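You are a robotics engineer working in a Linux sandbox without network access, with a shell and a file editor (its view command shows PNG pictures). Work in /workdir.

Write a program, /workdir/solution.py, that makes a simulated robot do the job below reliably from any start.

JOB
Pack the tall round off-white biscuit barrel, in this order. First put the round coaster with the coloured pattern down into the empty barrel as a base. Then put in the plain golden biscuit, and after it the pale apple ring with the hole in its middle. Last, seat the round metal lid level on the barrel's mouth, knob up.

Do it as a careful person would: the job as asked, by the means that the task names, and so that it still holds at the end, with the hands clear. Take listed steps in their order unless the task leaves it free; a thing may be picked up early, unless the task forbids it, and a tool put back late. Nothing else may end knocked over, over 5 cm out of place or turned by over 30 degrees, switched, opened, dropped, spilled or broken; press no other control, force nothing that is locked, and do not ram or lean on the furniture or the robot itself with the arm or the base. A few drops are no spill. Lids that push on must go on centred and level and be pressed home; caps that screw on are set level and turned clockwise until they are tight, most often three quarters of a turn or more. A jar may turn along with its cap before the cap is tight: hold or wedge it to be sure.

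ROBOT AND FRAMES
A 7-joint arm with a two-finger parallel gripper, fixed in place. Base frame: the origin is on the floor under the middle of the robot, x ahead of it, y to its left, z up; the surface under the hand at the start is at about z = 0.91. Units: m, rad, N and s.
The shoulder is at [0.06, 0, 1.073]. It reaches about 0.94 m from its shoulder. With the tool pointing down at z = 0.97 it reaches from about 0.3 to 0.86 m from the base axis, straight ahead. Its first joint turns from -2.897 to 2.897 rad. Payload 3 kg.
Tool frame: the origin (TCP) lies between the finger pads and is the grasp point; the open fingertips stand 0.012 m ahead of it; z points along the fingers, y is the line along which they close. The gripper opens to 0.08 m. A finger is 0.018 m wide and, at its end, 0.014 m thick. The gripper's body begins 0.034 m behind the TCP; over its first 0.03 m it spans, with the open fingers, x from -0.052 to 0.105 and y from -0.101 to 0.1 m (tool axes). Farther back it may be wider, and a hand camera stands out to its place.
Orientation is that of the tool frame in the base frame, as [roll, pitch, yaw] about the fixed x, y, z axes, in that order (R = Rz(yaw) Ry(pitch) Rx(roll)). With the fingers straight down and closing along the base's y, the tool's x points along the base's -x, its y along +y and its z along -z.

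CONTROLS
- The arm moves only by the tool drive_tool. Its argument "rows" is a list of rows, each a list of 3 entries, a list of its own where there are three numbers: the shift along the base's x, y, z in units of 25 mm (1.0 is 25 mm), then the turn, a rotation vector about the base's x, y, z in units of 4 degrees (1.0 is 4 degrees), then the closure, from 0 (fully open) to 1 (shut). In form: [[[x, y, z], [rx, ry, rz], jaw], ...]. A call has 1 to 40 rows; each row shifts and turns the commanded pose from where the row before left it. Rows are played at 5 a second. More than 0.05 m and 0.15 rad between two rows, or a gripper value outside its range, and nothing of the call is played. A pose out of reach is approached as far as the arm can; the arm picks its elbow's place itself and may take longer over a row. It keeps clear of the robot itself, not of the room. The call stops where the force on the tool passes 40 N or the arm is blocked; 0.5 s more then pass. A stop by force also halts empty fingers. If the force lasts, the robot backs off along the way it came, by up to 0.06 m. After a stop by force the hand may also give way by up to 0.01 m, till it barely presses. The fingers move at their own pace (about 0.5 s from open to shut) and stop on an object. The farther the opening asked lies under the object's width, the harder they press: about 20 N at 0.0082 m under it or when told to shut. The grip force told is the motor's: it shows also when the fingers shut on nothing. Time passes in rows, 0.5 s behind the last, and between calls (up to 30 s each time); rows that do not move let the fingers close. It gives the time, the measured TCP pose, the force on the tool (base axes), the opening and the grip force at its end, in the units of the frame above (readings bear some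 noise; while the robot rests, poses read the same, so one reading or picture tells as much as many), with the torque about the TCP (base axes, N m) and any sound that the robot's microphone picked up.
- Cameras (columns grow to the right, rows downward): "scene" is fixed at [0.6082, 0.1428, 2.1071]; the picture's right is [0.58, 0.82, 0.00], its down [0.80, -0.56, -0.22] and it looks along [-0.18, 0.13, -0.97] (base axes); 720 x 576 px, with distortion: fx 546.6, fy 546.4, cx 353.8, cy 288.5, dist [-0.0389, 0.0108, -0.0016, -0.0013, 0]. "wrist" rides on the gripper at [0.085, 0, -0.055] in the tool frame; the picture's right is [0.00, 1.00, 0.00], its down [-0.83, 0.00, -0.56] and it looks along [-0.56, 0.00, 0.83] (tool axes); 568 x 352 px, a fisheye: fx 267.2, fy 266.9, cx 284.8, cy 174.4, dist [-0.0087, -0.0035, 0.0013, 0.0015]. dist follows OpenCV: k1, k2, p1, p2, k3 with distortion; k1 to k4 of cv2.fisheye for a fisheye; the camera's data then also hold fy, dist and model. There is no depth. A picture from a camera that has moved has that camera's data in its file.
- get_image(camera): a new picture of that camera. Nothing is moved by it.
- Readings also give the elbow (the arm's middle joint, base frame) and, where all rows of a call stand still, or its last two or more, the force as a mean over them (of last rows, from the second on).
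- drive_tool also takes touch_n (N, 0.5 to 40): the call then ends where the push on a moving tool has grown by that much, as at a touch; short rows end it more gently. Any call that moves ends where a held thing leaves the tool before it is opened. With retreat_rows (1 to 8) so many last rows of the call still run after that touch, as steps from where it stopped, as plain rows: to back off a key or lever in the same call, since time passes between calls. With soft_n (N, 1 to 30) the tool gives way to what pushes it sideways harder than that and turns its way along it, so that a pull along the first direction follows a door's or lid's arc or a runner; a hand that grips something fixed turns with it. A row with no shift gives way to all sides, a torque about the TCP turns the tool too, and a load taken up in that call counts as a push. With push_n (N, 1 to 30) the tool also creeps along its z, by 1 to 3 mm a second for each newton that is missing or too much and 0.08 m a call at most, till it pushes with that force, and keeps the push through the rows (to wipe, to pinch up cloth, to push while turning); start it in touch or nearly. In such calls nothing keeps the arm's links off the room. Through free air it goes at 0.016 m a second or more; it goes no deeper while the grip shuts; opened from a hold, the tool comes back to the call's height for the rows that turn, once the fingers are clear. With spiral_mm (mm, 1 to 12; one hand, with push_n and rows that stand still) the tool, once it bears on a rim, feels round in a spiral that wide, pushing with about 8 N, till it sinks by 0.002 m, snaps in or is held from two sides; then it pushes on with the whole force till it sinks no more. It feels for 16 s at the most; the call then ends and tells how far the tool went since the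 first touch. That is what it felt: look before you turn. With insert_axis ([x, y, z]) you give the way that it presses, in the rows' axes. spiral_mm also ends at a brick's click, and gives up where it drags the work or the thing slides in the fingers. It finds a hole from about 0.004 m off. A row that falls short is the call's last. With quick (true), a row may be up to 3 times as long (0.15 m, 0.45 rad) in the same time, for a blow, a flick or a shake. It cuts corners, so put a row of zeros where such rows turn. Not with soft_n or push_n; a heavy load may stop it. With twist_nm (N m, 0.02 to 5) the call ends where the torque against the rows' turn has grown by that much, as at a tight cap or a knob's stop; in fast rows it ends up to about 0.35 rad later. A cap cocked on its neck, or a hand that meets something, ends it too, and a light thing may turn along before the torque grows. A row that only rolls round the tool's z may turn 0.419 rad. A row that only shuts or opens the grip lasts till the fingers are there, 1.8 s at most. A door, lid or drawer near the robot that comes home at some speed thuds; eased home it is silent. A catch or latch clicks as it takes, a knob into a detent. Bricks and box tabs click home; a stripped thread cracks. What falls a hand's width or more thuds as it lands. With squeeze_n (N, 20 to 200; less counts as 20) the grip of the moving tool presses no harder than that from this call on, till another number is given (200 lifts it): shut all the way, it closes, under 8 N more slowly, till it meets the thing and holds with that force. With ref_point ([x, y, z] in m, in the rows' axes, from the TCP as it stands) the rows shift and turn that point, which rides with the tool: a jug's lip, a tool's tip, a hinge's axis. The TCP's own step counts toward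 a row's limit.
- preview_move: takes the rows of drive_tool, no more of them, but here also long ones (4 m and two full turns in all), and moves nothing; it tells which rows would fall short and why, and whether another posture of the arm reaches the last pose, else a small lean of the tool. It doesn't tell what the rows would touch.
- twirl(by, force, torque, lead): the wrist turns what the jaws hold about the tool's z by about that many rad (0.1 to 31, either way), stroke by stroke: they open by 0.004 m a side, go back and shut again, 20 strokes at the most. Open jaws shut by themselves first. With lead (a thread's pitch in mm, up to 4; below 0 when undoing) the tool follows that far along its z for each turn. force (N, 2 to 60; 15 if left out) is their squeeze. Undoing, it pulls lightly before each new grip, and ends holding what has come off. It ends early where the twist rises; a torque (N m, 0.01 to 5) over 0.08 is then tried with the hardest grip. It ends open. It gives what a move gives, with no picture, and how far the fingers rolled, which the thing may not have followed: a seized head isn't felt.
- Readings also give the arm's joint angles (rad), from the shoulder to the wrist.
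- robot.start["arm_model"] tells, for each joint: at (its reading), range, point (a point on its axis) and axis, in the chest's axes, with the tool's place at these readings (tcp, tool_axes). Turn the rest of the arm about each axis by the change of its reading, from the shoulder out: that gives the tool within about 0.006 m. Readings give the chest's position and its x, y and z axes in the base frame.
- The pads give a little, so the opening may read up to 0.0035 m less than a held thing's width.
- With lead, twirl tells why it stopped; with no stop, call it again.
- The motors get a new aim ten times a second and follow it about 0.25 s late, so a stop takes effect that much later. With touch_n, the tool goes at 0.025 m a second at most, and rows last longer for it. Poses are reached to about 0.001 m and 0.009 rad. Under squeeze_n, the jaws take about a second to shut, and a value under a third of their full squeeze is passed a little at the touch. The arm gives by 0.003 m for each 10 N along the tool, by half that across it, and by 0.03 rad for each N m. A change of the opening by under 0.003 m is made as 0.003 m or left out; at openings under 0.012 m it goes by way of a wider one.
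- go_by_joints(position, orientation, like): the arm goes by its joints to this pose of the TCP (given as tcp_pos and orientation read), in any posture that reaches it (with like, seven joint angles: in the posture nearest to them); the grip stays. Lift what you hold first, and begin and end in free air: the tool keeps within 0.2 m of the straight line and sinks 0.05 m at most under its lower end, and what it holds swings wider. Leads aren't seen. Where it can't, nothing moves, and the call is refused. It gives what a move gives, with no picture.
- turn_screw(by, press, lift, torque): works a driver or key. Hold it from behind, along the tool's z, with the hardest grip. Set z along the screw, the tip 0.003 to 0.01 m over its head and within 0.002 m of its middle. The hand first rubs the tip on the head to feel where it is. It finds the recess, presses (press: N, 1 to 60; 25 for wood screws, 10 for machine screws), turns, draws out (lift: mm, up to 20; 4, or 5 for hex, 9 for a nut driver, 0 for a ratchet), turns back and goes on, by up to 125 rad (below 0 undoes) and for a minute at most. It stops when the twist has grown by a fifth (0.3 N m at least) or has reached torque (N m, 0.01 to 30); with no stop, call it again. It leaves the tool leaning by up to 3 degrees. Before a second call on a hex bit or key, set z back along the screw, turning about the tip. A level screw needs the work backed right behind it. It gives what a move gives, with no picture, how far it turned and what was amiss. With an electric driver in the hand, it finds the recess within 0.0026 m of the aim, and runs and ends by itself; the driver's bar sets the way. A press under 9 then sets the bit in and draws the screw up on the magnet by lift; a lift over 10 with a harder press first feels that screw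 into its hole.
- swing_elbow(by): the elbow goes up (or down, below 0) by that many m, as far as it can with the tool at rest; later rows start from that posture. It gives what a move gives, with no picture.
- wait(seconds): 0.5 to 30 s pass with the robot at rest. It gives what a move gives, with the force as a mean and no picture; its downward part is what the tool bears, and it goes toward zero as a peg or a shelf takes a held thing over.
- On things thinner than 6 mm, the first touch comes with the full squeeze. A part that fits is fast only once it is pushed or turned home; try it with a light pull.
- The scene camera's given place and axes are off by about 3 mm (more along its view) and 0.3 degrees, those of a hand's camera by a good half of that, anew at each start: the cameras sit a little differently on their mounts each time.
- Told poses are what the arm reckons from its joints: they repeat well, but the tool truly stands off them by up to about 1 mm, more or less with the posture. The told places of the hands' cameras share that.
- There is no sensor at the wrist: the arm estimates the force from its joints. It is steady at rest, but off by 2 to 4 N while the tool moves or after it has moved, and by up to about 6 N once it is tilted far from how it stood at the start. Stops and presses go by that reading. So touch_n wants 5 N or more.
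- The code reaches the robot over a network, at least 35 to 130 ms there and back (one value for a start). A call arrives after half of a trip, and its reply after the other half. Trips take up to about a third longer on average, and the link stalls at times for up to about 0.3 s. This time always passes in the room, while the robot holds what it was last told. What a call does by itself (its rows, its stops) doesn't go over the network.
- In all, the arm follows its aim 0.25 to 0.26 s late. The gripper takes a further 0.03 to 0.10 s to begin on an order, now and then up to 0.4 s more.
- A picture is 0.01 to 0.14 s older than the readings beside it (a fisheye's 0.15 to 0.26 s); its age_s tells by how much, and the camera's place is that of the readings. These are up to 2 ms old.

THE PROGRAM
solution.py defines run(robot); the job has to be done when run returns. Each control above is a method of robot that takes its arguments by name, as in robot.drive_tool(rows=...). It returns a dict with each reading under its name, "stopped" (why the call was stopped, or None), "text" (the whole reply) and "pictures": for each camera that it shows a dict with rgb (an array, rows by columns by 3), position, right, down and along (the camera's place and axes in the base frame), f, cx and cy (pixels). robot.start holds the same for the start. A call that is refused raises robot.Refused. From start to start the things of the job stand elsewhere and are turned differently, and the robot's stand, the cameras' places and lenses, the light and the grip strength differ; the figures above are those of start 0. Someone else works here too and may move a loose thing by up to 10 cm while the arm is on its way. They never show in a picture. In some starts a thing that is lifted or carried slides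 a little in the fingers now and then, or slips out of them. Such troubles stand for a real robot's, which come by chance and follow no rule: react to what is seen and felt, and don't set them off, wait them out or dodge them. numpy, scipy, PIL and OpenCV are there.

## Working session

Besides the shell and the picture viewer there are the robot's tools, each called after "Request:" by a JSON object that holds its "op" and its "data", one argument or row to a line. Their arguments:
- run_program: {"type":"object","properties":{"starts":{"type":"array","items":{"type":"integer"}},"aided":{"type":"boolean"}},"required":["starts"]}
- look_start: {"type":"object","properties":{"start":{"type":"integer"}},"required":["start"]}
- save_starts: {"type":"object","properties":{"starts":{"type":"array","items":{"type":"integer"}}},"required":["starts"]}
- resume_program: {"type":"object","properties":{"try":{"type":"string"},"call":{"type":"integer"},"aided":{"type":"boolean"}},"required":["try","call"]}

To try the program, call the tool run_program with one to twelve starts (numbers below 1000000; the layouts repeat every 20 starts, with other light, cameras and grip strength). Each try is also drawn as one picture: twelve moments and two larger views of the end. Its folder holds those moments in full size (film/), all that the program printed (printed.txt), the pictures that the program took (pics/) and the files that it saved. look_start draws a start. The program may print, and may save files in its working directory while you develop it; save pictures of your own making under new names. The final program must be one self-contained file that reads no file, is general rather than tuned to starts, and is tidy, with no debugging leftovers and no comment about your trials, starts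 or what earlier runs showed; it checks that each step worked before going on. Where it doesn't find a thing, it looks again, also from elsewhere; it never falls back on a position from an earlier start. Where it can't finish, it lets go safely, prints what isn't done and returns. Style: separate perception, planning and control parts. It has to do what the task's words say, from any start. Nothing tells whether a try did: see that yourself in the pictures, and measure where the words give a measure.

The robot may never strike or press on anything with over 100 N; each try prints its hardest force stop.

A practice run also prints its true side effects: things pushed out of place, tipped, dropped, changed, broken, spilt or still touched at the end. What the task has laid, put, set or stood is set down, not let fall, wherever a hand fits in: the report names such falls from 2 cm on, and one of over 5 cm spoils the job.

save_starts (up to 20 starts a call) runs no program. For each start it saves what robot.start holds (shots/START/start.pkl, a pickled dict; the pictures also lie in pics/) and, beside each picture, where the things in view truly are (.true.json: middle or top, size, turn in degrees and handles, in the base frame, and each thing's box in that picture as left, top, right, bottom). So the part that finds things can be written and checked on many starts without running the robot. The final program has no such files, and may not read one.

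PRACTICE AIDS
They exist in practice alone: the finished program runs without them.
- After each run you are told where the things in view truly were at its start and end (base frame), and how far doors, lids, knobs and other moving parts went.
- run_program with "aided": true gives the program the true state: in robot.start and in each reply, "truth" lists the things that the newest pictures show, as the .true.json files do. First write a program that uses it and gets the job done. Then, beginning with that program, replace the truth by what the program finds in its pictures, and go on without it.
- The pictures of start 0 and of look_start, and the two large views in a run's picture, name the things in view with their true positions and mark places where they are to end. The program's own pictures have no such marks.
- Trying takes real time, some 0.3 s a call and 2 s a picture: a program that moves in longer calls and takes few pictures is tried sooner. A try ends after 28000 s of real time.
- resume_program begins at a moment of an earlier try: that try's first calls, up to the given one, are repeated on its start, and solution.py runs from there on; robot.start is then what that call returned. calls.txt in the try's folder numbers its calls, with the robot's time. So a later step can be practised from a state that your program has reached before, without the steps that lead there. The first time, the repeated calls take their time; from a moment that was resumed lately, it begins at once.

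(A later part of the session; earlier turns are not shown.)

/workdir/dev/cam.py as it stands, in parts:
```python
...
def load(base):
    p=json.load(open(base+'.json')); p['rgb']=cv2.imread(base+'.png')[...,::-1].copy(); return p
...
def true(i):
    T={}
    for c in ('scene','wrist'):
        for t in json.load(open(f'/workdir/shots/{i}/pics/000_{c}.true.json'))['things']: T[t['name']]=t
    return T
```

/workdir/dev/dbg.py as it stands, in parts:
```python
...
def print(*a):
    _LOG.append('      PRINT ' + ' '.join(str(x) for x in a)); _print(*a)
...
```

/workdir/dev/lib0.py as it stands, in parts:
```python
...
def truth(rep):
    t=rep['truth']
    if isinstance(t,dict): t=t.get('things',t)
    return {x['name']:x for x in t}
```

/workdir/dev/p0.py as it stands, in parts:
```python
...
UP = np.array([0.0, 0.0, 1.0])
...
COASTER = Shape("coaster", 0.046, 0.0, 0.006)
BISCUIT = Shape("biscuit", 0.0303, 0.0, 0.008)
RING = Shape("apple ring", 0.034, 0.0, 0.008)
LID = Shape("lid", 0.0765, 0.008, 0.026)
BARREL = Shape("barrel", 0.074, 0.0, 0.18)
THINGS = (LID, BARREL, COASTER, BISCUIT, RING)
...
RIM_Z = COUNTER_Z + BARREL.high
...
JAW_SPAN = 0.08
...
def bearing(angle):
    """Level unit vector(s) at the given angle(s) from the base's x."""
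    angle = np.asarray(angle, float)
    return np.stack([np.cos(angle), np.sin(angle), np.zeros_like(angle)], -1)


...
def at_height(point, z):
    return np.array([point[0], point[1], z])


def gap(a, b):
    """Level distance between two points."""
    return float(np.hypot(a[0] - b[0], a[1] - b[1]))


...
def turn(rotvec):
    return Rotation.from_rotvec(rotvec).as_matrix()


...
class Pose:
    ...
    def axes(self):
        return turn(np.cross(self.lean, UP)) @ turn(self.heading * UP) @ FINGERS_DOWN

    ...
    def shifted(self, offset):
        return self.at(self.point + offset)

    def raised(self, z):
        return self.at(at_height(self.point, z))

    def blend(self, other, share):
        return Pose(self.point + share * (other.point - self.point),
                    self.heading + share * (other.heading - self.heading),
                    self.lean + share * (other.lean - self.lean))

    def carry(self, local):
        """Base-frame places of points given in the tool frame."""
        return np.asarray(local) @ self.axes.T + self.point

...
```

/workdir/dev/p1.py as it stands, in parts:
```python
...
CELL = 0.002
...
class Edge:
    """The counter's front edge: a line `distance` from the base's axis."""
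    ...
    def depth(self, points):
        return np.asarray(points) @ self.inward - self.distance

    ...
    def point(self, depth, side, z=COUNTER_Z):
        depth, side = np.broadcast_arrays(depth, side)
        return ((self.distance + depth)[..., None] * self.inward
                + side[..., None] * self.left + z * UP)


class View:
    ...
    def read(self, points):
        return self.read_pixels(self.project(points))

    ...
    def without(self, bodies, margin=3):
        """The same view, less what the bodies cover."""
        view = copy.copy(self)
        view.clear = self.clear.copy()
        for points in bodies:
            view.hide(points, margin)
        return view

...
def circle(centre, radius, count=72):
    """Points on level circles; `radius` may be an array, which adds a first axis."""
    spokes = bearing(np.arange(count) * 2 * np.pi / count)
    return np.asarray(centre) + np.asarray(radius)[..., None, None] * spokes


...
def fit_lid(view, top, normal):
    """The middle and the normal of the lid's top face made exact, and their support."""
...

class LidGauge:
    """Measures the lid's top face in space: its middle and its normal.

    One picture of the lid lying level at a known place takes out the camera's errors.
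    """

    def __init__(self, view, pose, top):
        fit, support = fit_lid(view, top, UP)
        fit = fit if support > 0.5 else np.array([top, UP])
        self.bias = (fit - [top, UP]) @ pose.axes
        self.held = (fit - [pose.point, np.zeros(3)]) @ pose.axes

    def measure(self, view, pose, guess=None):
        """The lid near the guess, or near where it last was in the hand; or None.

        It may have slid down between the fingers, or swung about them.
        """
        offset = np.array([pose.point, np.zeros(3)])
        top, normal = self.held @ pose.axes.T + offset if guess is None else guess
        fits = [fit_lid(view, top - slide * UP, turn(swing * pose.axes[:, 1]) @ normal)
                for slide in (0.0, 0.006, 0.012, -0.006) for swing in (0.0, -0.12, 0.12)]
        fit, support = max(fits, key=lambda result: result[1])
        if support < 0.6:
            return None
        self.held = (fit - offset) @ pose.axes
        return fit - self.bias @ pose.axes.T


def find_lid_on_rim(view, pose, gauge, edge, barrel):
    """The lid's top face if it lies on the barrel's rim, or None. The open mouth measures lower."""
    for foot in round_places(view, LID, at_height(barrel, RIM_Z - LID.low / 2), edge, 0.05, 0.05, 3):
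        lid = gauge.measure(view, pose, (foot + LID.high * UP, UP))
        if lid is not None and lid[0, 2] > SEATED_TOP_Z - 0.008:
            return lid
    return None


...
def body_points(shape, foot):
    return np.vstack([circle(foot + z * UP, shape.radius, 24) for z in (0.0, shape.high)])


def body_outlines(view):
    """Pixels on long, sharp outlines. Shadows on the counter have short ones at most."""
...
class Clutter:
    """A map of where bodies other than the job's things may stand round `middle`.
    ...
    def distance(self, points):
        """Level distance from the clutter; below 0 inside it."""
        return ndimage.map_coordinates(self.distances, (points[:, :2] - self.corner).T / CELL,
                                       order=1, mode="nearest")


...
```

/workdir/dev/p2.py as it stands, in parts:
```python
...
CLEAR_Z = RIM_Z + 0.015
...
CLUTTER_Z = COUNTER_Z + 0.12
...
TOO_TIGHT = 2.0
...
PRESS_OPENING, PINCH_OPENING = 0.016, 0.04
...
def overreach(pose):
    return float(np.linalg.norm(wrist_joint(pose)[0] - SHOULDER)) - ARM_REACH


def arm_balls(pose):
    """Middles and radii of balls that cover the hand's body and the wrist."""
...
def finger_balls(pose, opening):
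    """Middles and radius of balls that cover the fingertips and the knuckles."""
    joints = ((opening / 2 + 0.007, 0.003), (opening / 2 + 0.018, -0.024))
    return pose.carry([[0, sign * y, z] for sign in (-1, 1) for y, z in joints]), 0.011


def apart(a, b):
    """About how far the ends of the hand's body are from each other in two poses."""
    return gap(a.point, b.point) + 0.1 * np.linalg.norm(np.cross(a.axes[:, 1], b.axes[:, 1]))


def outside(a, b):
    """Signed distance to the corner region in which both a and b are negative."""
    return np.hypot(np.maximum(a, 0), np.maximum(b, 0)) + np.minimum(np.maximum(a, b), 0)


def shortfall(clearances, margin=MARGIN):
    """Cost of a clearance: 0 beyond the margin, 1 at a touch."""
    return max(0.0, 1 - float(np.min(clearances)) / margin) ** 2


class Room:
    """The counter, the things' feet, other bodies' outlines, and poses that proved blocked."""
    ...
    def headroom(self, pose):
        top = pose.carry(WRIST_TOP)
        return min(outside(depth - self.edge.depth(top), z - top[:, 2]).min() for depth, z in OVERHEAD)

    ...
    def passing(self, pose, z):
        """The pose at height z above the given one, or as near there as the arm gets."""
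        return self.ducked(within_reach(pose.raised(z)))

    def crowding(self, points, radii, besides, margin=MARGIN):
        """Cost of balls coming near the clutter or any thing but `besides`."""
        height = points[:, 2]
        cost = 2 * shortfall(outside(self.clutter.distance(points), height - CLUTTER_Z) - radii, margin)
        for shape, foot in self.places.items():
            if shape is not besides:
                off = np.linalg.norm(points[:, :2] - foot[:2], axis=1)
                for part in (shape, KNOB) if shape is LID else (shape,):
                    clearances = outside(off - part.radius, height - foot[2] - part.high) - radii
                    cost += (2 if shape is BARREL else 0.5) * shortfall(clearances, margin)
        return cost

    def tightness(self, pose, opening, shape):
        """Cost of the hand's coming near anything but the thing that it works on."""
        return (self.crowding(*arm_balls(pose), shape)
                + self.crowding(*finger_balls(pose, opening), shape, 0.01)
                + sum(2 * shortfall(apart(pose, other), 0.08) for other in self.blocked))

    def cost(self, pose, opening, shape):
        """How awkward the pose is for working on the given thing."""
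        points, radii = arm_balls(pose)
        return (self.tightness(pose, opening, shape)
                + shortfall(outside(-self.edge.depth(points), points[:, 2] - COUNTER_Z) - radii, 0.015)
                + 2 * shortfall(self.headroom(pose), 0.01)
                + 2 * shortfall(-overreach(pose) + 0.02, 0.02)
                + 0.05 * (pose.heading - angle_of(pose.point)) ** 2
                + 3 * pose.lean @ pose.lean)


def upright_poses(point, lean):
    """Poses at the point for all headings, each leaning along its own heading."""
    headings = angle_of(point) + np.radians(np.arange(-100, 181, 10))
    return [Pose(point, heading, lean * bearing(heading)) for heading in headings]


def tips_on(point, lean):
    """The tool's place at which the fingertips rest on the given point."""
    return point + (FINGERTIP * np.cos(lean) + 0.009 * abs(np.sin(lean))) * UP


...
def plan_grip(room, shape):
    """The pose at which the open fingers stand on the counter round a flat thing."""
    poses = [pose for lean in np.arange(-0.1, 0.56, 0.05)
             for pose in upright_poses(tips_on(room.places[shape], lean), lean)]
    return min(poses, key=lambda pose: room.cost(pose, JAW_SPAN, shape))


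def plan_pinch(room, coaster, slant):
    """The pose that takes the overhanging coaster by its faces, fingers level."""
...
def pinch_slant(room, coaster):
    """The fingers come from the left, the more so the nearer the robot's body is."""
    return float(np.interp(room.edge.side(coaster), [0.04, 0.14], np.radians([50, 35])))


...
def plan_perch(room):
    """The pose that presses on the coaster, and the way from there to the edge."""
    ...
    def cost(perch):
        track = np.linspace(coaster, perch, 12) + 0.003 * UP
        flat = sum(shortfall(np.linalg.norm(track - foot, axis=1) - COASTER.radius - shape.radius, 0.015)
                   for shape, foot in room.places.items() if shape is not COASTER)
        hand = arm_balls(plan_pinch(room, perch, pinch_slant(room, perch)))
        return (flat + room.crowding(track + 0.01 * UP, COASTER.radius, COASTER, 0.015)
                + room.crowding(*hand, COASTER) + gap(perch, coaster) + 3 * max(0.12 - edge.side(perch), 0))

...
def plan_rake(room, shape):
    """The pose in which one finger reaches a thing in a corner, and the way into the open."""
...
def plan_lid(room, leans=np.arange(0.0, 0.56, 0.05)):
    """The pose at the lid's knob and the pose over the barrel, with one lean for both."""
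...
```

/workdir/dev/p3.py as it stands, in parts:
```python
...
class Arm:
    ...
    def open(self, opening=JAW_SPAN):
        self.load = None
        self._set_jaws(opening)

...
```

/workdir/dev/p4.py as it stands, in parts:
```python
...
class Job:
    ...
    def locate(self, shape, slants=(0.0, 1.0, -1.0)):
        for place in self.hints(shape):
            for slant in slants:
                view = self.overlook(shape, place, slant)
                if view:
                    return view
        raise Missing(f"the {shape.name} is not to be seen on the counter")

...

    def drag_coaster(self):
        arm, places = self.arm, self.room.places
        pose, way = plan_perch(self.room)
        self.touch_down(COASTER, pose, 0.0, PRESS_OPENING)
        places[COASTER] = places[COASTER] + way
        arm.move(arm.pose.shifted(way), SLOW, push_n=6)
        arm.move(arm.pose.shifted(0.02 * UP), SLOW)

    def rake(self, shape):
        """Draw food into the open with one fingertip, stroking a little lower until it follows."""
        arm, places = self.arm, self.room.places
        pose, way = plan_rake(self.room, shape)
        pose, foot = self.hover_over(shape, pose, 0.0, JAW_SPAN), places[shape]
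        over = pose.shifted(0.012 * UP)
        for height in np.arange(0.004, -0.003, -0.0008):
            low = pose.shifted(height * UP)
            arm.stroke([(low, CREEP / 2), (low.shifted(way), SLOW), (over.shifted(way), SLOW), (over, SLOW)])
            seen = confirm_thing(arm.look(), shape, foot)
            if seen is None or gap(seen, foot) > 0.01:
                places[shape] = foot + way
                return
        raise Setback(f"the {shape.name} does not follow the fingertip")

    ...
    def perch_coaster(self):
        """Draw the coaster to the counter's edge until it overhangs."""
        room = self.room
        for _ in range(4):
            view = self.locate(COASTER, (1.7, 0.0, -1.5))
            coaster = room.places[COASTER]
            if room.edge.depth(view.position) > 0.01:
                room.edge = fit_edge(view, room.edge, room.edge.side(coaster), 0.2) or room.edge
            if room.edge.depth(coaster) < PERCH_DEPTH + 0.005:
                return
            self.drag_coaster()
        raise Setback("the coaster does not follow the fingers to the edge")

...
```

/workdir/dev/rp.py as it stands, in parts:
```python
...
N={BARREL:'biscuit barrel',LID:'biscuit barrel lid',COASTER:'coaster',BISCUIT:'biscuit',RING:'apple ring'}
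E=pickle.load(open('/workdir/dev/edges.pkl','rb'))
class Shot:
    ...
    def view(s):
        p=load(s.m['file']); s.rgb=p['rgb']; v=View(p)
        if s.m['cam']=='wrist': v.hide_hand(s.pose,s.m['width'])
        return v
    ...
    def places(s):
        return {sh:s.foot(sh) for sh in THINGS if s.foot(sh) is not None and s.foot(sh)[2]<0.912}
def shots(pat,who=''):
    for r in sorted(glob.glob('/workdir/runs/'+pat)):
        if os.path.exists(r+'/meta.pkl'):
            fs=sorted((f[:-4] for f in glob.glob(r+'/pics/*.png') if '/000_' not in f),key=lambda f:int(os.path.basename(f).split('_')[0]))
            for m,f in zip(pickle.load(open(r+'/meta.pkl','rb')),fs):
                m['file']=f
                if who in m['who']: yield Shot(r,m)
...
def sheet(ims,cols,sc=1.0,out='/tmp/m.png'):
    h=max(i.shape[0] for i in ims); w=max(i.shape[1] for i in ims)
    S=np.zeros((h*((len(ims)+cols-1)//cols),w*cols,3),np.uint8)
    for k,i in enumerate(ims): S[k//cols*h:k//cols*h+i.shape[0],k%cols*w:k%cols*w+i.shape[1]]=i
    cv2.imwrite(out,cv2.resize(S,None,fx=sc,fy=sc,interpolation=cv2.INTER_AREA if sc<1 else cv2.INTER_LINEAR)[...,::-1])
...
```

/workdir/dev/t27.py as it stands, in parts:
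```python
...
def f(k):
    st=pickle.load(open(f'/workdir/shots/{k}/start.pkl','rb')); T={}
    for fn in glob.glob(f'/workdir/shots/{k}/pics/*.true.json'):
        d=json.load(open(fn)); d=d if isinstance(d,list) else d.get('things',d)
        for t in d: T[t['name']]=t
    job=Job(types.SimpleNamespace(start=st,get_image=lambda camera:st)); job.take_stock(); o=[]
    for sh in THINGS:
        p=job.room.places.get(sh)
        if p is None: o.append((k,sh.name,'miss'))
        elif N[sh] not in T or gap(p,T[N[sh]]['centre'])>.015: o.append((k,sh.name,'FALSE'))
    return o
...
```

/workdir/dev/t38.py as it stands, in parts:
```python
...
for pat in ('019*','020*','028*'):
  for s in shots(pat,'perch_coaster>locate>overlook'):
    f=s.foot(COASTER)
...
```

View /workdir/runs/037_start117/film.png

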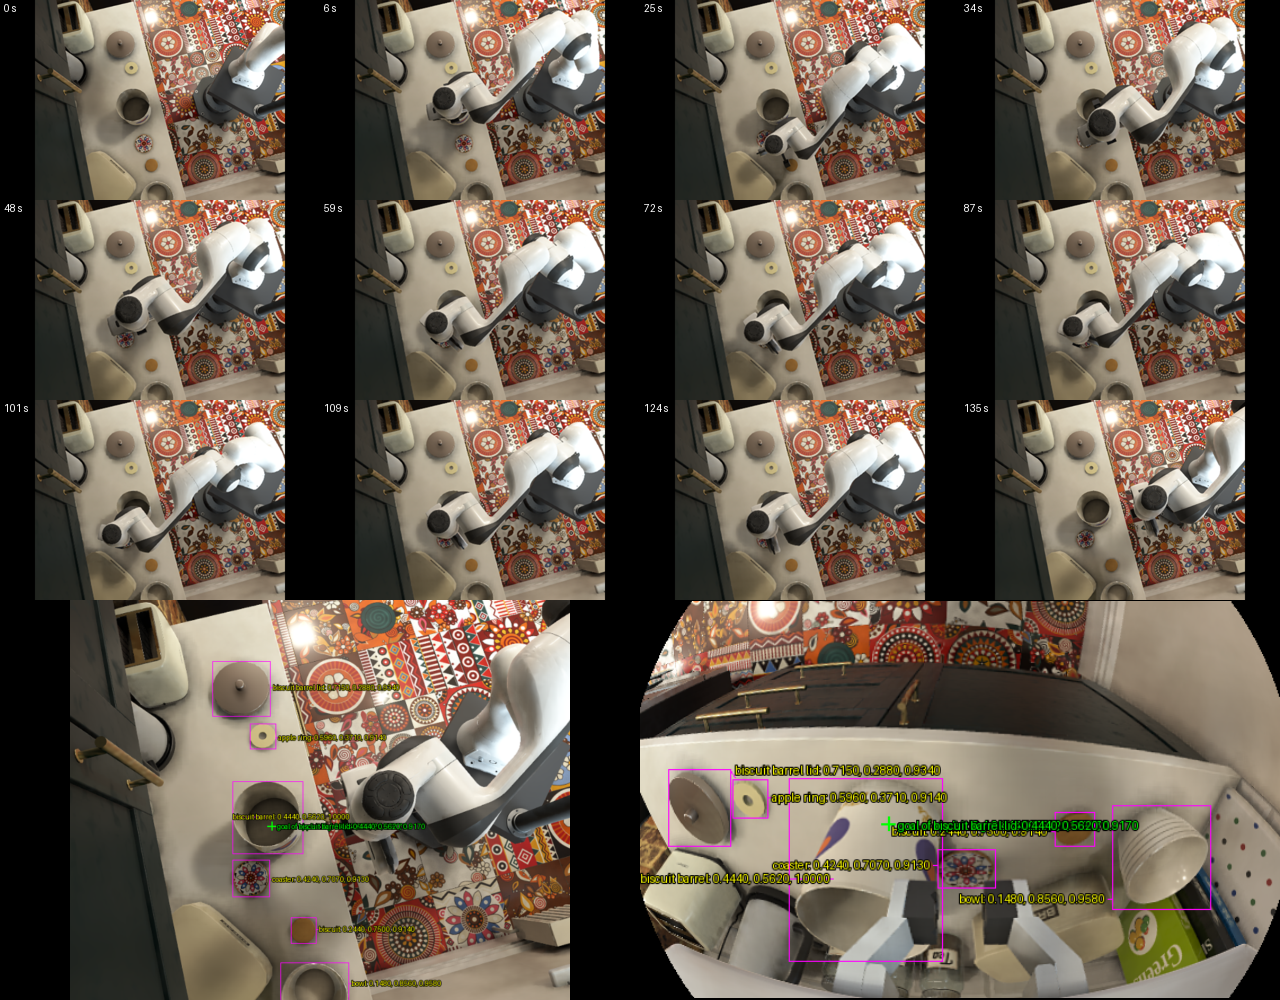

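```bash
cd /workdir/dev && cat > t39.py <<'E'
exec(open('rp.py').read())
for s in shots('037_start117','perch_coaster>locate>overlook'):
    if s.n not in (16,): continue
    P=s.places(); v=s.view(); print({k.name:p for k,p in P.items()})
    room=Room(s.edge); room.places=P; room.clutter=c=Clutter(v,s.edge,P[COASTER],P)
    p,way=plan_perch(room); spot=P[COASTER]+.016*s.edge.inward; print(way,p)
    R=[]
    for lean in np.arange(-.3,.61,.1):
        for p in upright_poses(tips_on(spot+COASTER.high*UP,lean),lean):
            cs=[room.cost(p.shifted(k*way),.016,COASTER) for k in (0,.5,1)]
            pts,rad=arm_balls(p); b=P[BARREL]
            bc=(outside(np.linalg.norm(pts[:,:2]-b[:2],axis=1)-.074,pts[:,2]-RIM_Z)-rad).min()
            cc=(outside(c.distance(pts),pts[:,2]-CLUTTER_Z)-rad).min()
            R.append((max(cs),*cs,np.degrees(p.heading-s.edge.angle),lean,bc,cc,room.headroom(p),overreach(p),overreach(p.raised(CLEAR_Z))))
    for r in sorted(R)[:6]+sorted([r for r in R if r[6]>0.005])[:8]: print('max %.2f (%.2f %.2f %.2f) h%.0f l%.1f barrel %.3f clutter %.3f head %.3f reach %.3f up %.3f'%r)
    im=s.rgb.copy(); im[body_outlines(v.without([body_points(k,f+.002*UP) for k,f in P.items()],6))]=(255,0,0)
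    m=np.dstack([np.uint8(c.distances>0)*200]*3)
    def put(Q,col):
        for q in ((Q[:,:2]-c.corner)/CELL).astype(int):
            if 0<=q[0]<260 and 0<=q[1]<260: m[q[0],q[1]]=col
    for k,f in P.items(): put(circle(f,k.radius,100),(255,100,0))
    sheet([im,cv2.resize(m,None,fx=1.35,fy=1.35,interpolation=0)],2,1.3)
E
python3 t39.py
cat > t40.py <<'E'
exec(open('rp.py').read())
from multiprocessing import Pool
cv2.setNumThreads(1)
def f(run):
    o=os.path.basename(run); 
    for s in shots(o):
        t=s.truth.get(N[LID])
        if t is None or t['tilt']: continue
        top=at_height(t['centre'],t['foot_top_z'][0]+LID.high)
        kind='cal' if 'fetch_lid>recheck' in s.who else 'air' if 'seat_lid' in s.who and t['centre'][2]>1.115 else 'seat' if 'seat_lid' in s.who else 'end' if 'close_barrel>gauge' in s.who else None
        if kind and kind not in o:
            fit,sup=fit_lid(s.view(),top,UP); n=(fit[1]-UP)@turn(s.pose.heading*UP)
            o+=' | %s dz%4.1f n%5.3f %6.3f s%.2f'%(kind,1000*(fit[0,2]-top[2]),n[0],n[1],sup)
    return o
with Pool(os.cpu_count()) as p: print('\n'.join(p.map(f,sorted(glob.glob('/workdir/runs/037*')+glob.glob('/workdir/runs/028*')+glob.glob('/workdir/runs/020*')))))
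E
python3 t40.py
```

```text
{'lid': array([0.715, 0.288, 0.91 ]), 'barrel': array([0.45 , 0.555, 0.91 ]), 'coaster': array([0.424, 0.707, 0.91 ]), 'biscuit': array([0.244, 0.75 , 0.91 ]), 'apple ring': array([0.596, 0.371, 0.91 ])}
[-0.151 -0.122  0.   ] Pose(point=array([0.435, 0.718, 0.929]), heading=np.float64(1.5494789448067001), lean=array([0.002, 0.1  , 0.   ]))
max 8.61 (8.61 6.35 0.44) h-86 l-0.2 barrel -0.011 clutter -0.005 head 0.181 reach 0.016 up 0.050
max 8.66 (8.66 3.42 3.53) h44 l0.1 barrel -0.026 clutter 0.020 head 0.181 reach 0.006 up 0.041
max 8.72 (8.72 3.03 0.20) h-86 l-0.1 barrel -0.006 clutter -0.008 head 0.182 reach 0.020 up 0.056
max 8.76 (8.76 3.16 3.13) h44 l0.0 barrel -0.016 clutter 0.015 head 0.185 reach 0.025 up 0.061
max 8.77 (8.77 7.81 2.36) h54 l0.0 barrel -0.015 clutter 0.014 head 0.185 reach 0.025 up 0.061
max 8.81 (8.81 8.16 3.73) h54 l0.1 barrel -0.026 clutter 0.018 head 0.182 reach 0.008 up 0.043
max 10.81 (10.81 0.55 0.20) h-86 l0.1 barrel 0.016 clutter -0.017 head 0.182 reach 0.030 up 0.066
max 12.44 (12.44 0.71 0.17) h-76 l0.1 barrel 0.011 clutter -0.025 head 0.182 reach 0.027 up 0.062
max 13.18 (10.76 13.18 2.14) h94 l-0.1 barrel 0.016 clutter -0.017 head 0.182 reach 0.030 up 0.066
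max 14.03 (12.44 14.03 3.33) h104 l-0.1 barrel 0.011 clutter -0.025 head 0.182 reach 0.027 up 0.062
max 14.11 (14.11 0.36 0.29) h-86 l0.2 barrel 0.030 clutter -0.023 head 0.181 reach 0.036 up 0.071
max 14.26 (14.26 11.37 1.71) h94 l-0.2 barrel 0.017 clutter -0.023 head 0.181 reach 0.036 up 0.071
max 14.44 (14.44 12.32 2.56) h104 l-0.2 barrel 0.014 clutter -0.030 head 0.181 reach 0.029 up 0.064
max 14.44 (14.44 0.44 0.26) h-76 l0.2 barrel 0.014 clutter -0.030 head 0.181 reach 0.029 up 0.064
020_start0 | air dz 0.9 n0.012  0.002 s0.96 | seat dz-0.2 n0.009  0.005 s0.97 | end dz-0.9 n0.008  0.002 s0.96
020_start1 | air dz 2.5 n0.000  0.002 s0.93 | seat dz 2.1 n0.001  0.000 s0.87 | end dz 2.0 n0.001  0.002 s0.96
020_start11 | air dz-4.2 n-0.008  0.006 s0.93 | seat dz-4.2 n-0.006  0.001 s0.98 | end dz-5.3 n0.007  0.004 s0.88
020_start12 | seat dz 0.0 n0.003  0.005 s0.99 | end dz 0.7 n0.005  0.006 s0.97
020_start16 | air dz-1.8 n-0.011 -0.001 s0.98 | seat dz-2.2 n-0.005  0.002 s0.98 | end dz-2.0 n0.004  0.003 s0.95
020_start19 | air dz 3.7 n0.003  0.000 s0.97 | seat dz 2.8 n0.012  0.005 s0.96 | end dz 2.0 n0.003  0.005 s0.98
020_start2 | air dz-1.1 n-0.003  0.005 s0.99 | seat dz-1.3 n0.003  0.004 s0.95 | end dz-1.7 n-0.001  0.003 s0.94
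020_start3 | seat dz-2.4 n-0.045 -0.012 s0.76 | end dz-3.7 n-0.041  0.021 s0.66
020_start5 | air dz 1.0 n0.005  0.003 s0.97 | seat dz 0.2 n0.003  0.004 s0.99 | end dz-0.4 n0.010  0.006 s0.96
020_start6 | air dz-3.2 n-0.008 -0.007 s0.97 | seat dz-3.0 n-0.001  0.004 s0.98 | end dz-3.6 n0.009  0.010 s0.95
028_start0 | cal dz-0.4 n0.004  0.003 s0.95 | air dz 0.3 n-0.004 -0.004 s0.98 | seat dz-0.4 n0.007  0.003 s0.96 | end dz-0.3 n0.010 -0.000 s0.94
028_start12 | cal dz 0.1 n0.001  0.001 s0.96 | seat dz 0.1 n0.006  0.006 s0.94 | end dz-0.1 n0.007  0.002 s0.95
028_start14 | cal dz-0.8 n0.005  0.010 s0.85 | air dz-0.7 n0.007  0.011 s0.93 | seat dz-1.3 n0.010  0.006 s0.97 | end dz-1.4 n0.012  0.010 s0.93
028_start16 | cal dz-2.1 n-0.001  0.002 s0.94 | air dz-1.8 n-0.006 -0.006 s0.98 | seat dz-2.3 n-0.006 -0.001 s0.98 | end dz-2.7 n0.008  0.009 s0.97
028_start17
028_start4 | cal dz-0.3 n0.007 -0.003 s0.94 | air dz-0.5 n0.001 -0.003 s0.98 | seat dz-0.5 n0.005  0.004 s0.98 | end dz-1.0 n0.006  0.007 s0.98
028_start7 | cal dz-1.7 n-0.003  0.007 s0.83 | air dz-1.1 n0.003  0.000 s0.91 | seat dz-2.2 n-0.001  0.001 s0.91 | end dz-2.0 n0.003  0.004 s0.96
028_start8 | cal dz-0.5 n-0.003 -0.003 s0.94 | air dz-0.2 n-0.001  0.003 s0.95 | seat dz-0.8 n0.001  0.002 s0.97 | end dz-0.9 n0.005  0.005 s0.94
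037_start101 | cal dz-0.9 n0.000  0.007 s0.84 | seat dz-1.7 n0.009  0.003 s0.90 | end dz-1.3 n0.012  0.006 s0.86
037_start102 | cal dz-3.2 n0.005  0.007 s0.96 | air dz-2.8 n-0.002 -0.002 s0.97 | seat dz-3.0 n0.001 -0.001 s0.96 | end dz-3.5 n0.007 -0.002 s0.93
037_start103 | cal dz-0.1 n0.005  0.002 s0.95 | air dz 0.3 n0.011  0.004 s0.97 | seat dz-0.2 n0.007  0.004 s0.97 | end dz-1.2 n0.012  0.002 s0.93
037_start105 | cal dz 1.1 n0.006  0.003 s0.95 | seat dz 1.0 n0.007  0.004 s0.99 | end dz 0.7 n0.014  0.008 s0.98
037_start106 | cal dz-1.8 n0.001  0.000 s0.96 | air dz-1.6 n0.008  0.001 s0.98 | seat dz-1.7 n0.003  0.004 s0.98 | end dz-2.3 n0.006  0.008 s0.94
037_start109 | cal dz 0.5 n0.000  0.002 s0.83 | air dz 1.5 n-0.005  0.004 s0.98 | seat dz 0.5 n0.001  0.002 s0.96 | end dz 0.2 n0.009  0.004 s0.92
037_start110 | cal dz-1.8 n0.004 -0.005 s0.97 | air dz-1.9 n0.009  0.000 s0.98 | seat dz-1.6 n0.010  0.002 s0.97 | end dz-1.9 n0.014  0.002 s0.94
037_start111 | cal dz-2.8 n0.003 -0.001 s0.92 | air dz-2.2 n-0.002  0.001 s0.98 | seat dz-2.9 n0.008  0.002 s0.97 | end dz-3.5 n0.010  0.001 s0.94
037_start113 | cal dz-2.1 n-0.003  0.007 s0.94 | air dz-2.6 n0.005  0.004 s0.97 | seat dz-2.0 n0.005  0.006 s0.97 | end dz-3.0 n0.007  0.011 s0.95
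037_start115 | cal dz-1.0 n0.007  0.001 s0.96 | air dz-1.0 n0.011  0.002 s0.97 | seat dz-0.9 n0.008  0.005 s0.99 | end dz-1.2 n0.014  0.006 s0.93
037_start117
037_start118 | cal dz 1.0 n0.005 -0.001 s0.97 | seat dz 1.2 n0.000  0.009 s0.99 | end dz 0.4 n0.002  0.009 s0.97
```

View /tmp/m.png

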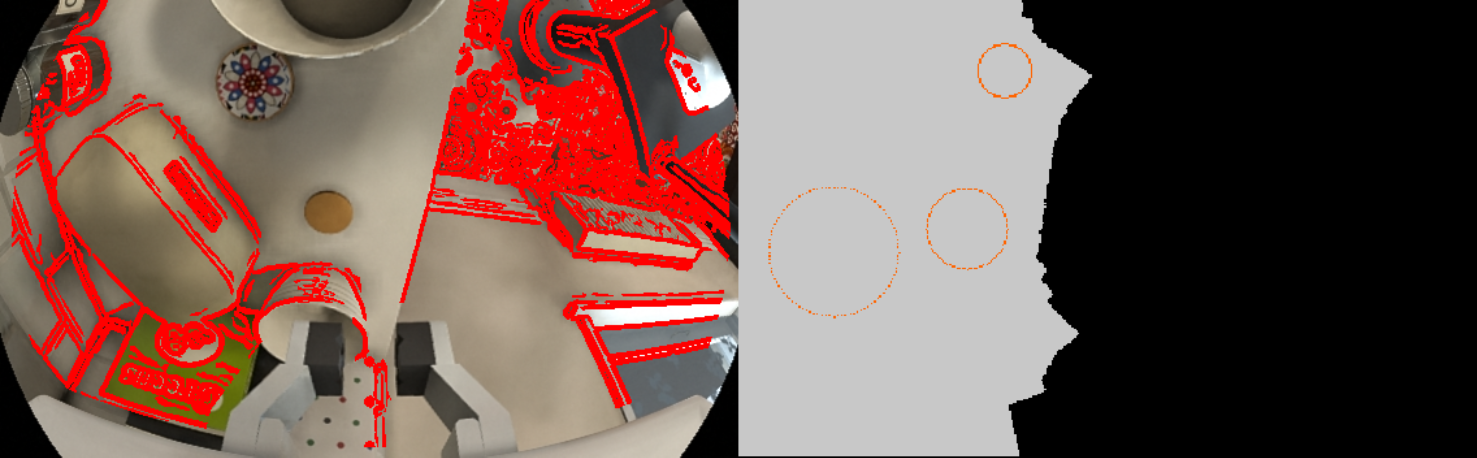

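```bash
cd /workdir/dev && python3 - <<'E'
def sub(f,a,b):
    s=open(f).read(); assert s.count(a)==1,(f,a,s.count(a)); open(f,'w').write(s.replace(a,b))
s=open('p1.py').read()
a=s.index('class LidGauge'); b=s.index('def find_lid_on_rim')
s=s[:a]+'''class LidGauge:
    """Measures the lid's top face in space: its middle and its normal.

    One picture of the lid lying at a known place takes out the camera's errors.
    """

    def __init__(self, view, pose, top):
        self.bias = np.zeros(3)
        self.held = np.array([top - pose.point, UP]) @ pose.axes
        lid = self.measure(view, pose)
        if lid is not None and np.linalg.norm(lid[0] - top) < 0.007:
            self.bias = (lid[0] - top) @ pose.axes

    def measure(self, view, pose, guess=None):
        """The lid near the guess, or near where it last was in the hand; or None.

        It may have slid down between the fingers, or swung about them.
        """
        top, normal = (pose.carry(self.held[0]), pose.axes @ self.held[1]) if guess is None else guess
        fits = [fit_lid(view, top - slide * UP, turn(swing * pose.axes[:, 1]) @ normal)
                for slide in (0.0, 0.003, -0.003, 0.007, -0.007, 0.012) for swing in (0.0, -0.12, 0.12)]
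        (top, normal), support = max(fits, key=lambda result: result[1])
        if support < 0.6:
            return None
        self.held = np.array([top - pose.point, normal]) @ pose.axes
        return np.array([top - pose.axes @ self.bias, normal])


'''+s[b:]
open('p1.py','w').write(s)
sub('p2.py','cost += (2 if shape is BARREL else 0.5)','cost += (4 if shape is BARREL else 0.5)')
sub('p2.py','''        """Cost of the hand's coming near anything but the thing that it works on."""
        return (self.crowding(*arm_balls(pose), shape)
                + self.crowding(*finger_balls(pose, opening), shape, 0.01)
                + sum(2 * shortfall(apart(pose, other), 0.08) for other in self.blocked))
''','''        """How hard it is to get the hand down to the pose, past all but the thing that it works on."""
        top = self.passing(pose, max(pose.point[2], CLEAR_Z))
        shares = (0.0, 0.35, 0.7) if gap(top.point, pose.point) > 0 else (0.0,)
        return (max(self.crowding(*arm_balls(pose.blend(top, share)), shape) for share in shares)
                + self.crowding(*finger_balls(pose, opening), shape, 0.01)
                + 2 * shortfall(0.02 - overreach(pose), 0.02)
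                + sum(2 * shortfall(apart(pose, other), 0.08) for other in self.blocked))
''')
sub('p2.py','''                + 2 * shortfall(-overreach(pose) + 0.02, 0.02)
''','')
sub('p4.py','''    def drag_coaster(self):
        arm, places = self.arm, self.room.places
        pose, way = plan_perch(self.room)
''','''    def drag_coaster(self, pose, way):
        arm, places = self.arm, self.room.places
''')
sub('p4.py','"""Draw food into the open','"""Draw a flat thing into the open')
sub('p4.py','''        for _ in range(4):
            view = self.locate(COASTER''','''        for may_rake in (True, True, True, False, False):
            view = self.locate(COASTER''')
sub('p4.py','''            self.drag_coaster()
''','''            pose, way = plan_perch(room)
            if may_rake and room.tightness(pose, PRESS_OPENING, COASTER) > TOO_TIGHT:
                self.rake(COASTER)
            else:
                self.drag_coaster(pose, way)
''')
E
python3 - <<'E'
import json,glob,pickle
T={}
for k in (17,):
  for r in glob.glob('/workdir/runs/*_start17')+glob.glob('/workdir/runs/*_start117'):
    try:
      for m in pickle.load(open(r+'/meta.pkl','rb')): T.update(m['truth'])
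    except Exception as e: pass
for n,t in T.items(): print(n,t['centre'],t['size'],t['yaw'],t.get('foot_top_z'))
print(pickle.load(open('/workdir/dev/edges.pkl','rb')))
E
```

```text
coaster [0.424, 0.707, 0.913] [0.092, 0.092, 0.006] -126.0 [0.91, 0.916]
biscuit barrel [0.444, 0.562, 1.0] [0.148, 0.148, 0.18] -119.0 [0.91, 1.09]
biscuit [0.244, 0.75, 0.914] [0.062, 0.062, 0.008] -66.0 [0.91, 0.918]
apple ring [0.596, 0.371, 0.914] [0.07, 0.067, 0.008] -57.0 [0.91, 0.918]
biscuit barrel lid [0.715, 0.288, 0.934] [0.154, 0.154, 0.048] -38.0 [0.91, 0.958]
bowl [0.148, 0.856, 0.958] [0.15, 0.15, 0.096] 45.0 [0.91, 1.006]
bread tin lid [0.396, 0.919, 1.007] [0.271, 0.177, 0.022] -10.0 [0.996, 1.018]
spotted tray [0.067, 1.008, 1.055] [0.32, 0.03, 0.29] 45.0 [0.91, 1.2]
cookery book [0.234, 1.054, 1.02] [0.22, 0.024, 0.22] 45.0 [0.91, 1.13]
bread tin [0.396, 0.919, 0.957] [0.272, 0.178, 0.094] -10.0 [0.91, 1.004]
lid [0.696, 0.788, 1.054] [0.079, 0.078, 0.015] -45.0 [1.046, 1.061]
screw-top storage jar [0.622, 0.863, 0.984] [0.092, 0.092, 0.148] -45.0 [0.91, 1.058]
kettle [0.836, 0.571, 1.024] [0.219, 0.156, 0.196] 155.0 [0.926, 1.122]Traceback (most recent call last):
  File "<stdin>", line 8, in <module>
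KeyError: 'size'
```

```bash
cd /workdir/dev && cat > mc.py <<'E'
exec(open('rp.py').read())
import json
from multiprocessing import Pool
cv2.setNumThreads(1)
def worlds():
    W={k:{} for k in range(20)}; J={k:{} for k in range(20)}
    for r in glob.glob('/workdir/runs/*/meta.pkl'):
        k=int(r.split('start')[1].split('/')[0].split('_')[0])%20
        for m in pickle.load(open(r,'rb')):
            for n,t in m.get('truth',{}).items():
                if 'size' in t and 'foot_top_z' in t and n not in N.values() and .9<t['foot_top_z'][0]<1.0 and t['foot_top_z'][1]>.93:
                    W[k].setdefault((n,round(t['centre'][0]*15),round(t['centre'][1]*15)),t)
    for k in range(20):
        for fn in glob.glob(f'/workdir/shots/{k}/pics/*.true.json')+glob.glob(f'/workdir/shots/{k+20}/pics/*.true.json'):
            d=json.load(open(fn)); d=d if isinstance(d,list) else d.get('things',d)
            for t in d:
                for sh in THINGS:
                    if t['name']==N[sh]: J[k][sh]=at_height(t['centre'],.91)
    return {k:list(W[k].values()) for k in W},J
W,J=worlds()
def hd(t,P):
    d=P[:,:2]-t['centre'][:2]; a=np.radians(t['yaw']); sx,sy=np.array(t['size'][:2])/2
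    if t['name']=='kettle': return np.linalg.norm(d,axis=1)-.09
    if abs(sx-sy)<.003: return np.linalg.norm(d,axis=1)-sx
    return outside(abs(d@[np.cos(a),np.sin(a)])-sx+.012,abs(d@[-np.sin(a),np.cos(a)])-sy+.012)-.012
class TrueClutter(Clutter):
    def __init__(s,things,middle):
        span=np.arange(-.4,.4,CELL); x,y=np.meshgrid(span,span,indexing='ij'); P=(middle+np.dstack([x,y,0*x])).reshape(-1,3)
        s.corner=P[0,:2]; s.distances=np.min([hd(t,P) for t in things],0).reshape(x.shape)-.003
def clear(k,pose,w,places,shape):
    P,R=arm_balls(pose); F,r=finger_balls(pose,w); P=np.vstack([P,F]); R=np.r_[R,[r-.003]*4]
    o=[((outside(hd(t,P),P[:,2]-t['foot_top_z'][1])-R).min(),t['name'][-6:]) for t in W[k]]
    o+=[((outside(np.linalg.norm(P[:,:2]-f[:2],axis=1)-sh.radius,P[:,2]-f[2]-sh.high)-R).min(),sh.name) for sh,f in places.items() if sh is not shape]
    return min(o)
def path_clear(k,room,pose,w,shape,way=None):
    top=room.passing(pose,CLEAR_Z); Q=[pose.blend(top,s) for s in np.linspace(0,1,8)]
    if way is not None:
        end=pose.shifted(way); Q+=[pose.blend(end,s) for s in np.linspace(0,1,8)]+[end.blend(room.passing(end,CLEAR_Z),s) for s in np.linspace(0,1,6)]
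    return min(clear(k,q,w,room.places,shape) for q in Q)
def case(a):
    k,si,seed=a; rng=np.random.default_rng(seed*1000+k*10+si); e=Edge(*E[k]); moved=THINGS[si]; P=dict(J[k])
    for _ in range(200):
        f=P[moved]+rng.uniform(.05,.1)*bearing(rng.uniform(0,7))
        if e.depth(f)>moved.radius and all(gap(f,g)>moved.radius+sh.radius+.005 for sh,g in P.items() if sh is not moved) and min(hd(t,f[None])[0] for t in W[k])>moved.radius+.003: break
    P[moved]=f; out=[]
    for sh in ((COASTER,BISCUIT,RING,LID) if moved is BARREL else (moved,)):
        room=Room(e); room.places={s:p for s,p in P.items() if s in (LID,BARREL) or (sh is not LID and THINGS.index(s)>=THINGS.index(sh))}
        room.clutter=TrueClutter(W[k],P[sh]); log=[]
        if sh is LID:
            kn,ov=plan_lid(room); log.append(('knob',*path_clear(k,room,kn,.08,sh),overreach(kn),room.headroom(kn))); log.append(('over',*clear(k,ov,.03,{},sh),overreach(ov),room.headroom(ov)))
        else:
          for may in (1,1,1,0):
            if sh is COASTER: p,way=plan_perch(room); w=PRESS_OPENING
            else: p,way,w=plan_grip(room,sh),None,JAW_SPAN
            if not may or room.tightness(p,w,sh)<TOO_TIGHT:
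                log.append(('take',*path_clear(k,room,p,w,sh,way),overreach(p),room.headroom(p)))
                if sh is COASTER:
                    tr=np.linspace(room.places[sh],room.places[sh]+way,15)
                    log.append(('track',*min([(np.linalg.norm(tr-g,axis=1).min()-.046-s.radius,s.name) for s,g in room.places.items() if s is not sh]+[(hd(t,tr).min()-.046,t['name']) for t in W[k]]),-1,1))
                    pin=plan_pinch(room,tr[-1],pinch_slant(room,tr[-1])); log.append(('pinch',*min(clear(k,pin.shifted(z*UP),.04,room.places,sh) for z in (0,.1,.2)),-1,1))
                break
            p,way=plan_rake(room,sh); log.append(('rake',*path_clear(k,room,p,JAW_SPAN,sh,way),overreach(p),room.headroom(p))); room.places[sh]=room.places[sh]+way
        out.append((k,moved.name,seed,sh.name,'n%.2f'%e.depth(P[sh]),log))
    return out
if __name__=='__main__':
    A=[(k,si,seed) for k in range(20) for si in range(5) for seed in range(int(sys.argv[1]),int(sys.argv[2])) if len(J[k])==5]
    with Pool(os.cpu_count()) as p: R=sum(p.map(case,A,1),[])
    bad=[r for r in R if any(l[1]<.002 or l[3]>.015 or l[4]<-.002 for l in r[5])]
    print(len(R),'cases; rakes',sum(r[5][0][0]=='rake' for r in R),'bad',len(bad))
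    for r in bad: print(*r[:5],' | '.join('%s %.0f %s r%.0f%s'%(l[0],1000*l[1],l[2],1000*l[3],' HEAD%.0f'%(1000*l[4]) if l[4]<0 else '') for l in r[5]))
E
nproc; python3 -c "
exec(open('mc.py').read().split('if __name__')[0]); print({k:(len(W[k]),len(J[k])) for k in W})"; time OMP_NUM_THREADS=1 timeout 560 python3 mc.py 0 2
```

```text
2
{0: (11, 5), 1: (13, 5), 2: (11, 5), 3: (12, 5), 4: (12, 5), 5: (13, 5), 6: (12, 5), 7: (12, 5), 8: (8, 5), 9: (12, 5), 10: (11, 5), 11: (12, 5), 12: (12, 5), 13: (13, 5), 14: (12, 5), 15: (12, 5), 16: (11, 5), 17: (12, 5), 18: (12, 5), 19: (12, 5)}
320 cases; rakes 6 bad 1
7 lid 1 lid n0.18 knob 20 oaster r18 | over 219 kettle r-168
real	1m26.086s
user	2m49.218s
sys	0m1.462s
```

```bash
cd /workdir; ls; ls dev; wc -l dev/p*.py; cat dev/build.sh
```

```text
dev
pics
runs
shots
solution.py
start0
alltruth.pkl
bak3
bak4
build.sh
cam.py
cup.py
d1.pkl
dbg.py
e1.py
e2.py
e3.py
e4.py
e5.py
e6.py
e7.py
edge0.py
edges.pkl
k1.py
kin.py
l1.py
lg.sh
lib0.py
mc.py
mont.py
p0.py
p1.py
p2.py
p3.py
p4.py
rp.py
show.sh
sm.py
t0.py
t1.py
t10.py
t11.py
t12.py
t13.py
t14.py
t15.py
t16.py
t17.py
t2.py
t20.py
t21.py
t22.py
t23.py
t24.py
t25.py
t26.py
t27.py
t28.py
t29.py
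t3.py
t30.py
t31.py
t32.py
t33.py
t34.py
t35.py
t36.py
t37.py
t38.py
t39.py
t4.py
t40.py
t5.py
t6.py
t7.py
t8.py
t9.py
x1.py
x2.py
x3.py
x4.py
x5.py
x6.py
x7.py
x8.py
x9.py
  136 dev/p0.py
  474 dev/p1.py
  277 dev/p2.py
  129 dev/p3.py
  427 dev/p4.py
 1443 total
#!/bin/bash
cd /workdir/dev
if [ "$1" = final ]; then cat p0.py p1.py p2.py p3.py p4.py > ../solution.py; else cat p0.py p1.py p2.py p3.py p4.py dbg.py > ../solution.py; fi
python3 -m py_compile ../solution.py && rm -rf ../__pycache__
```

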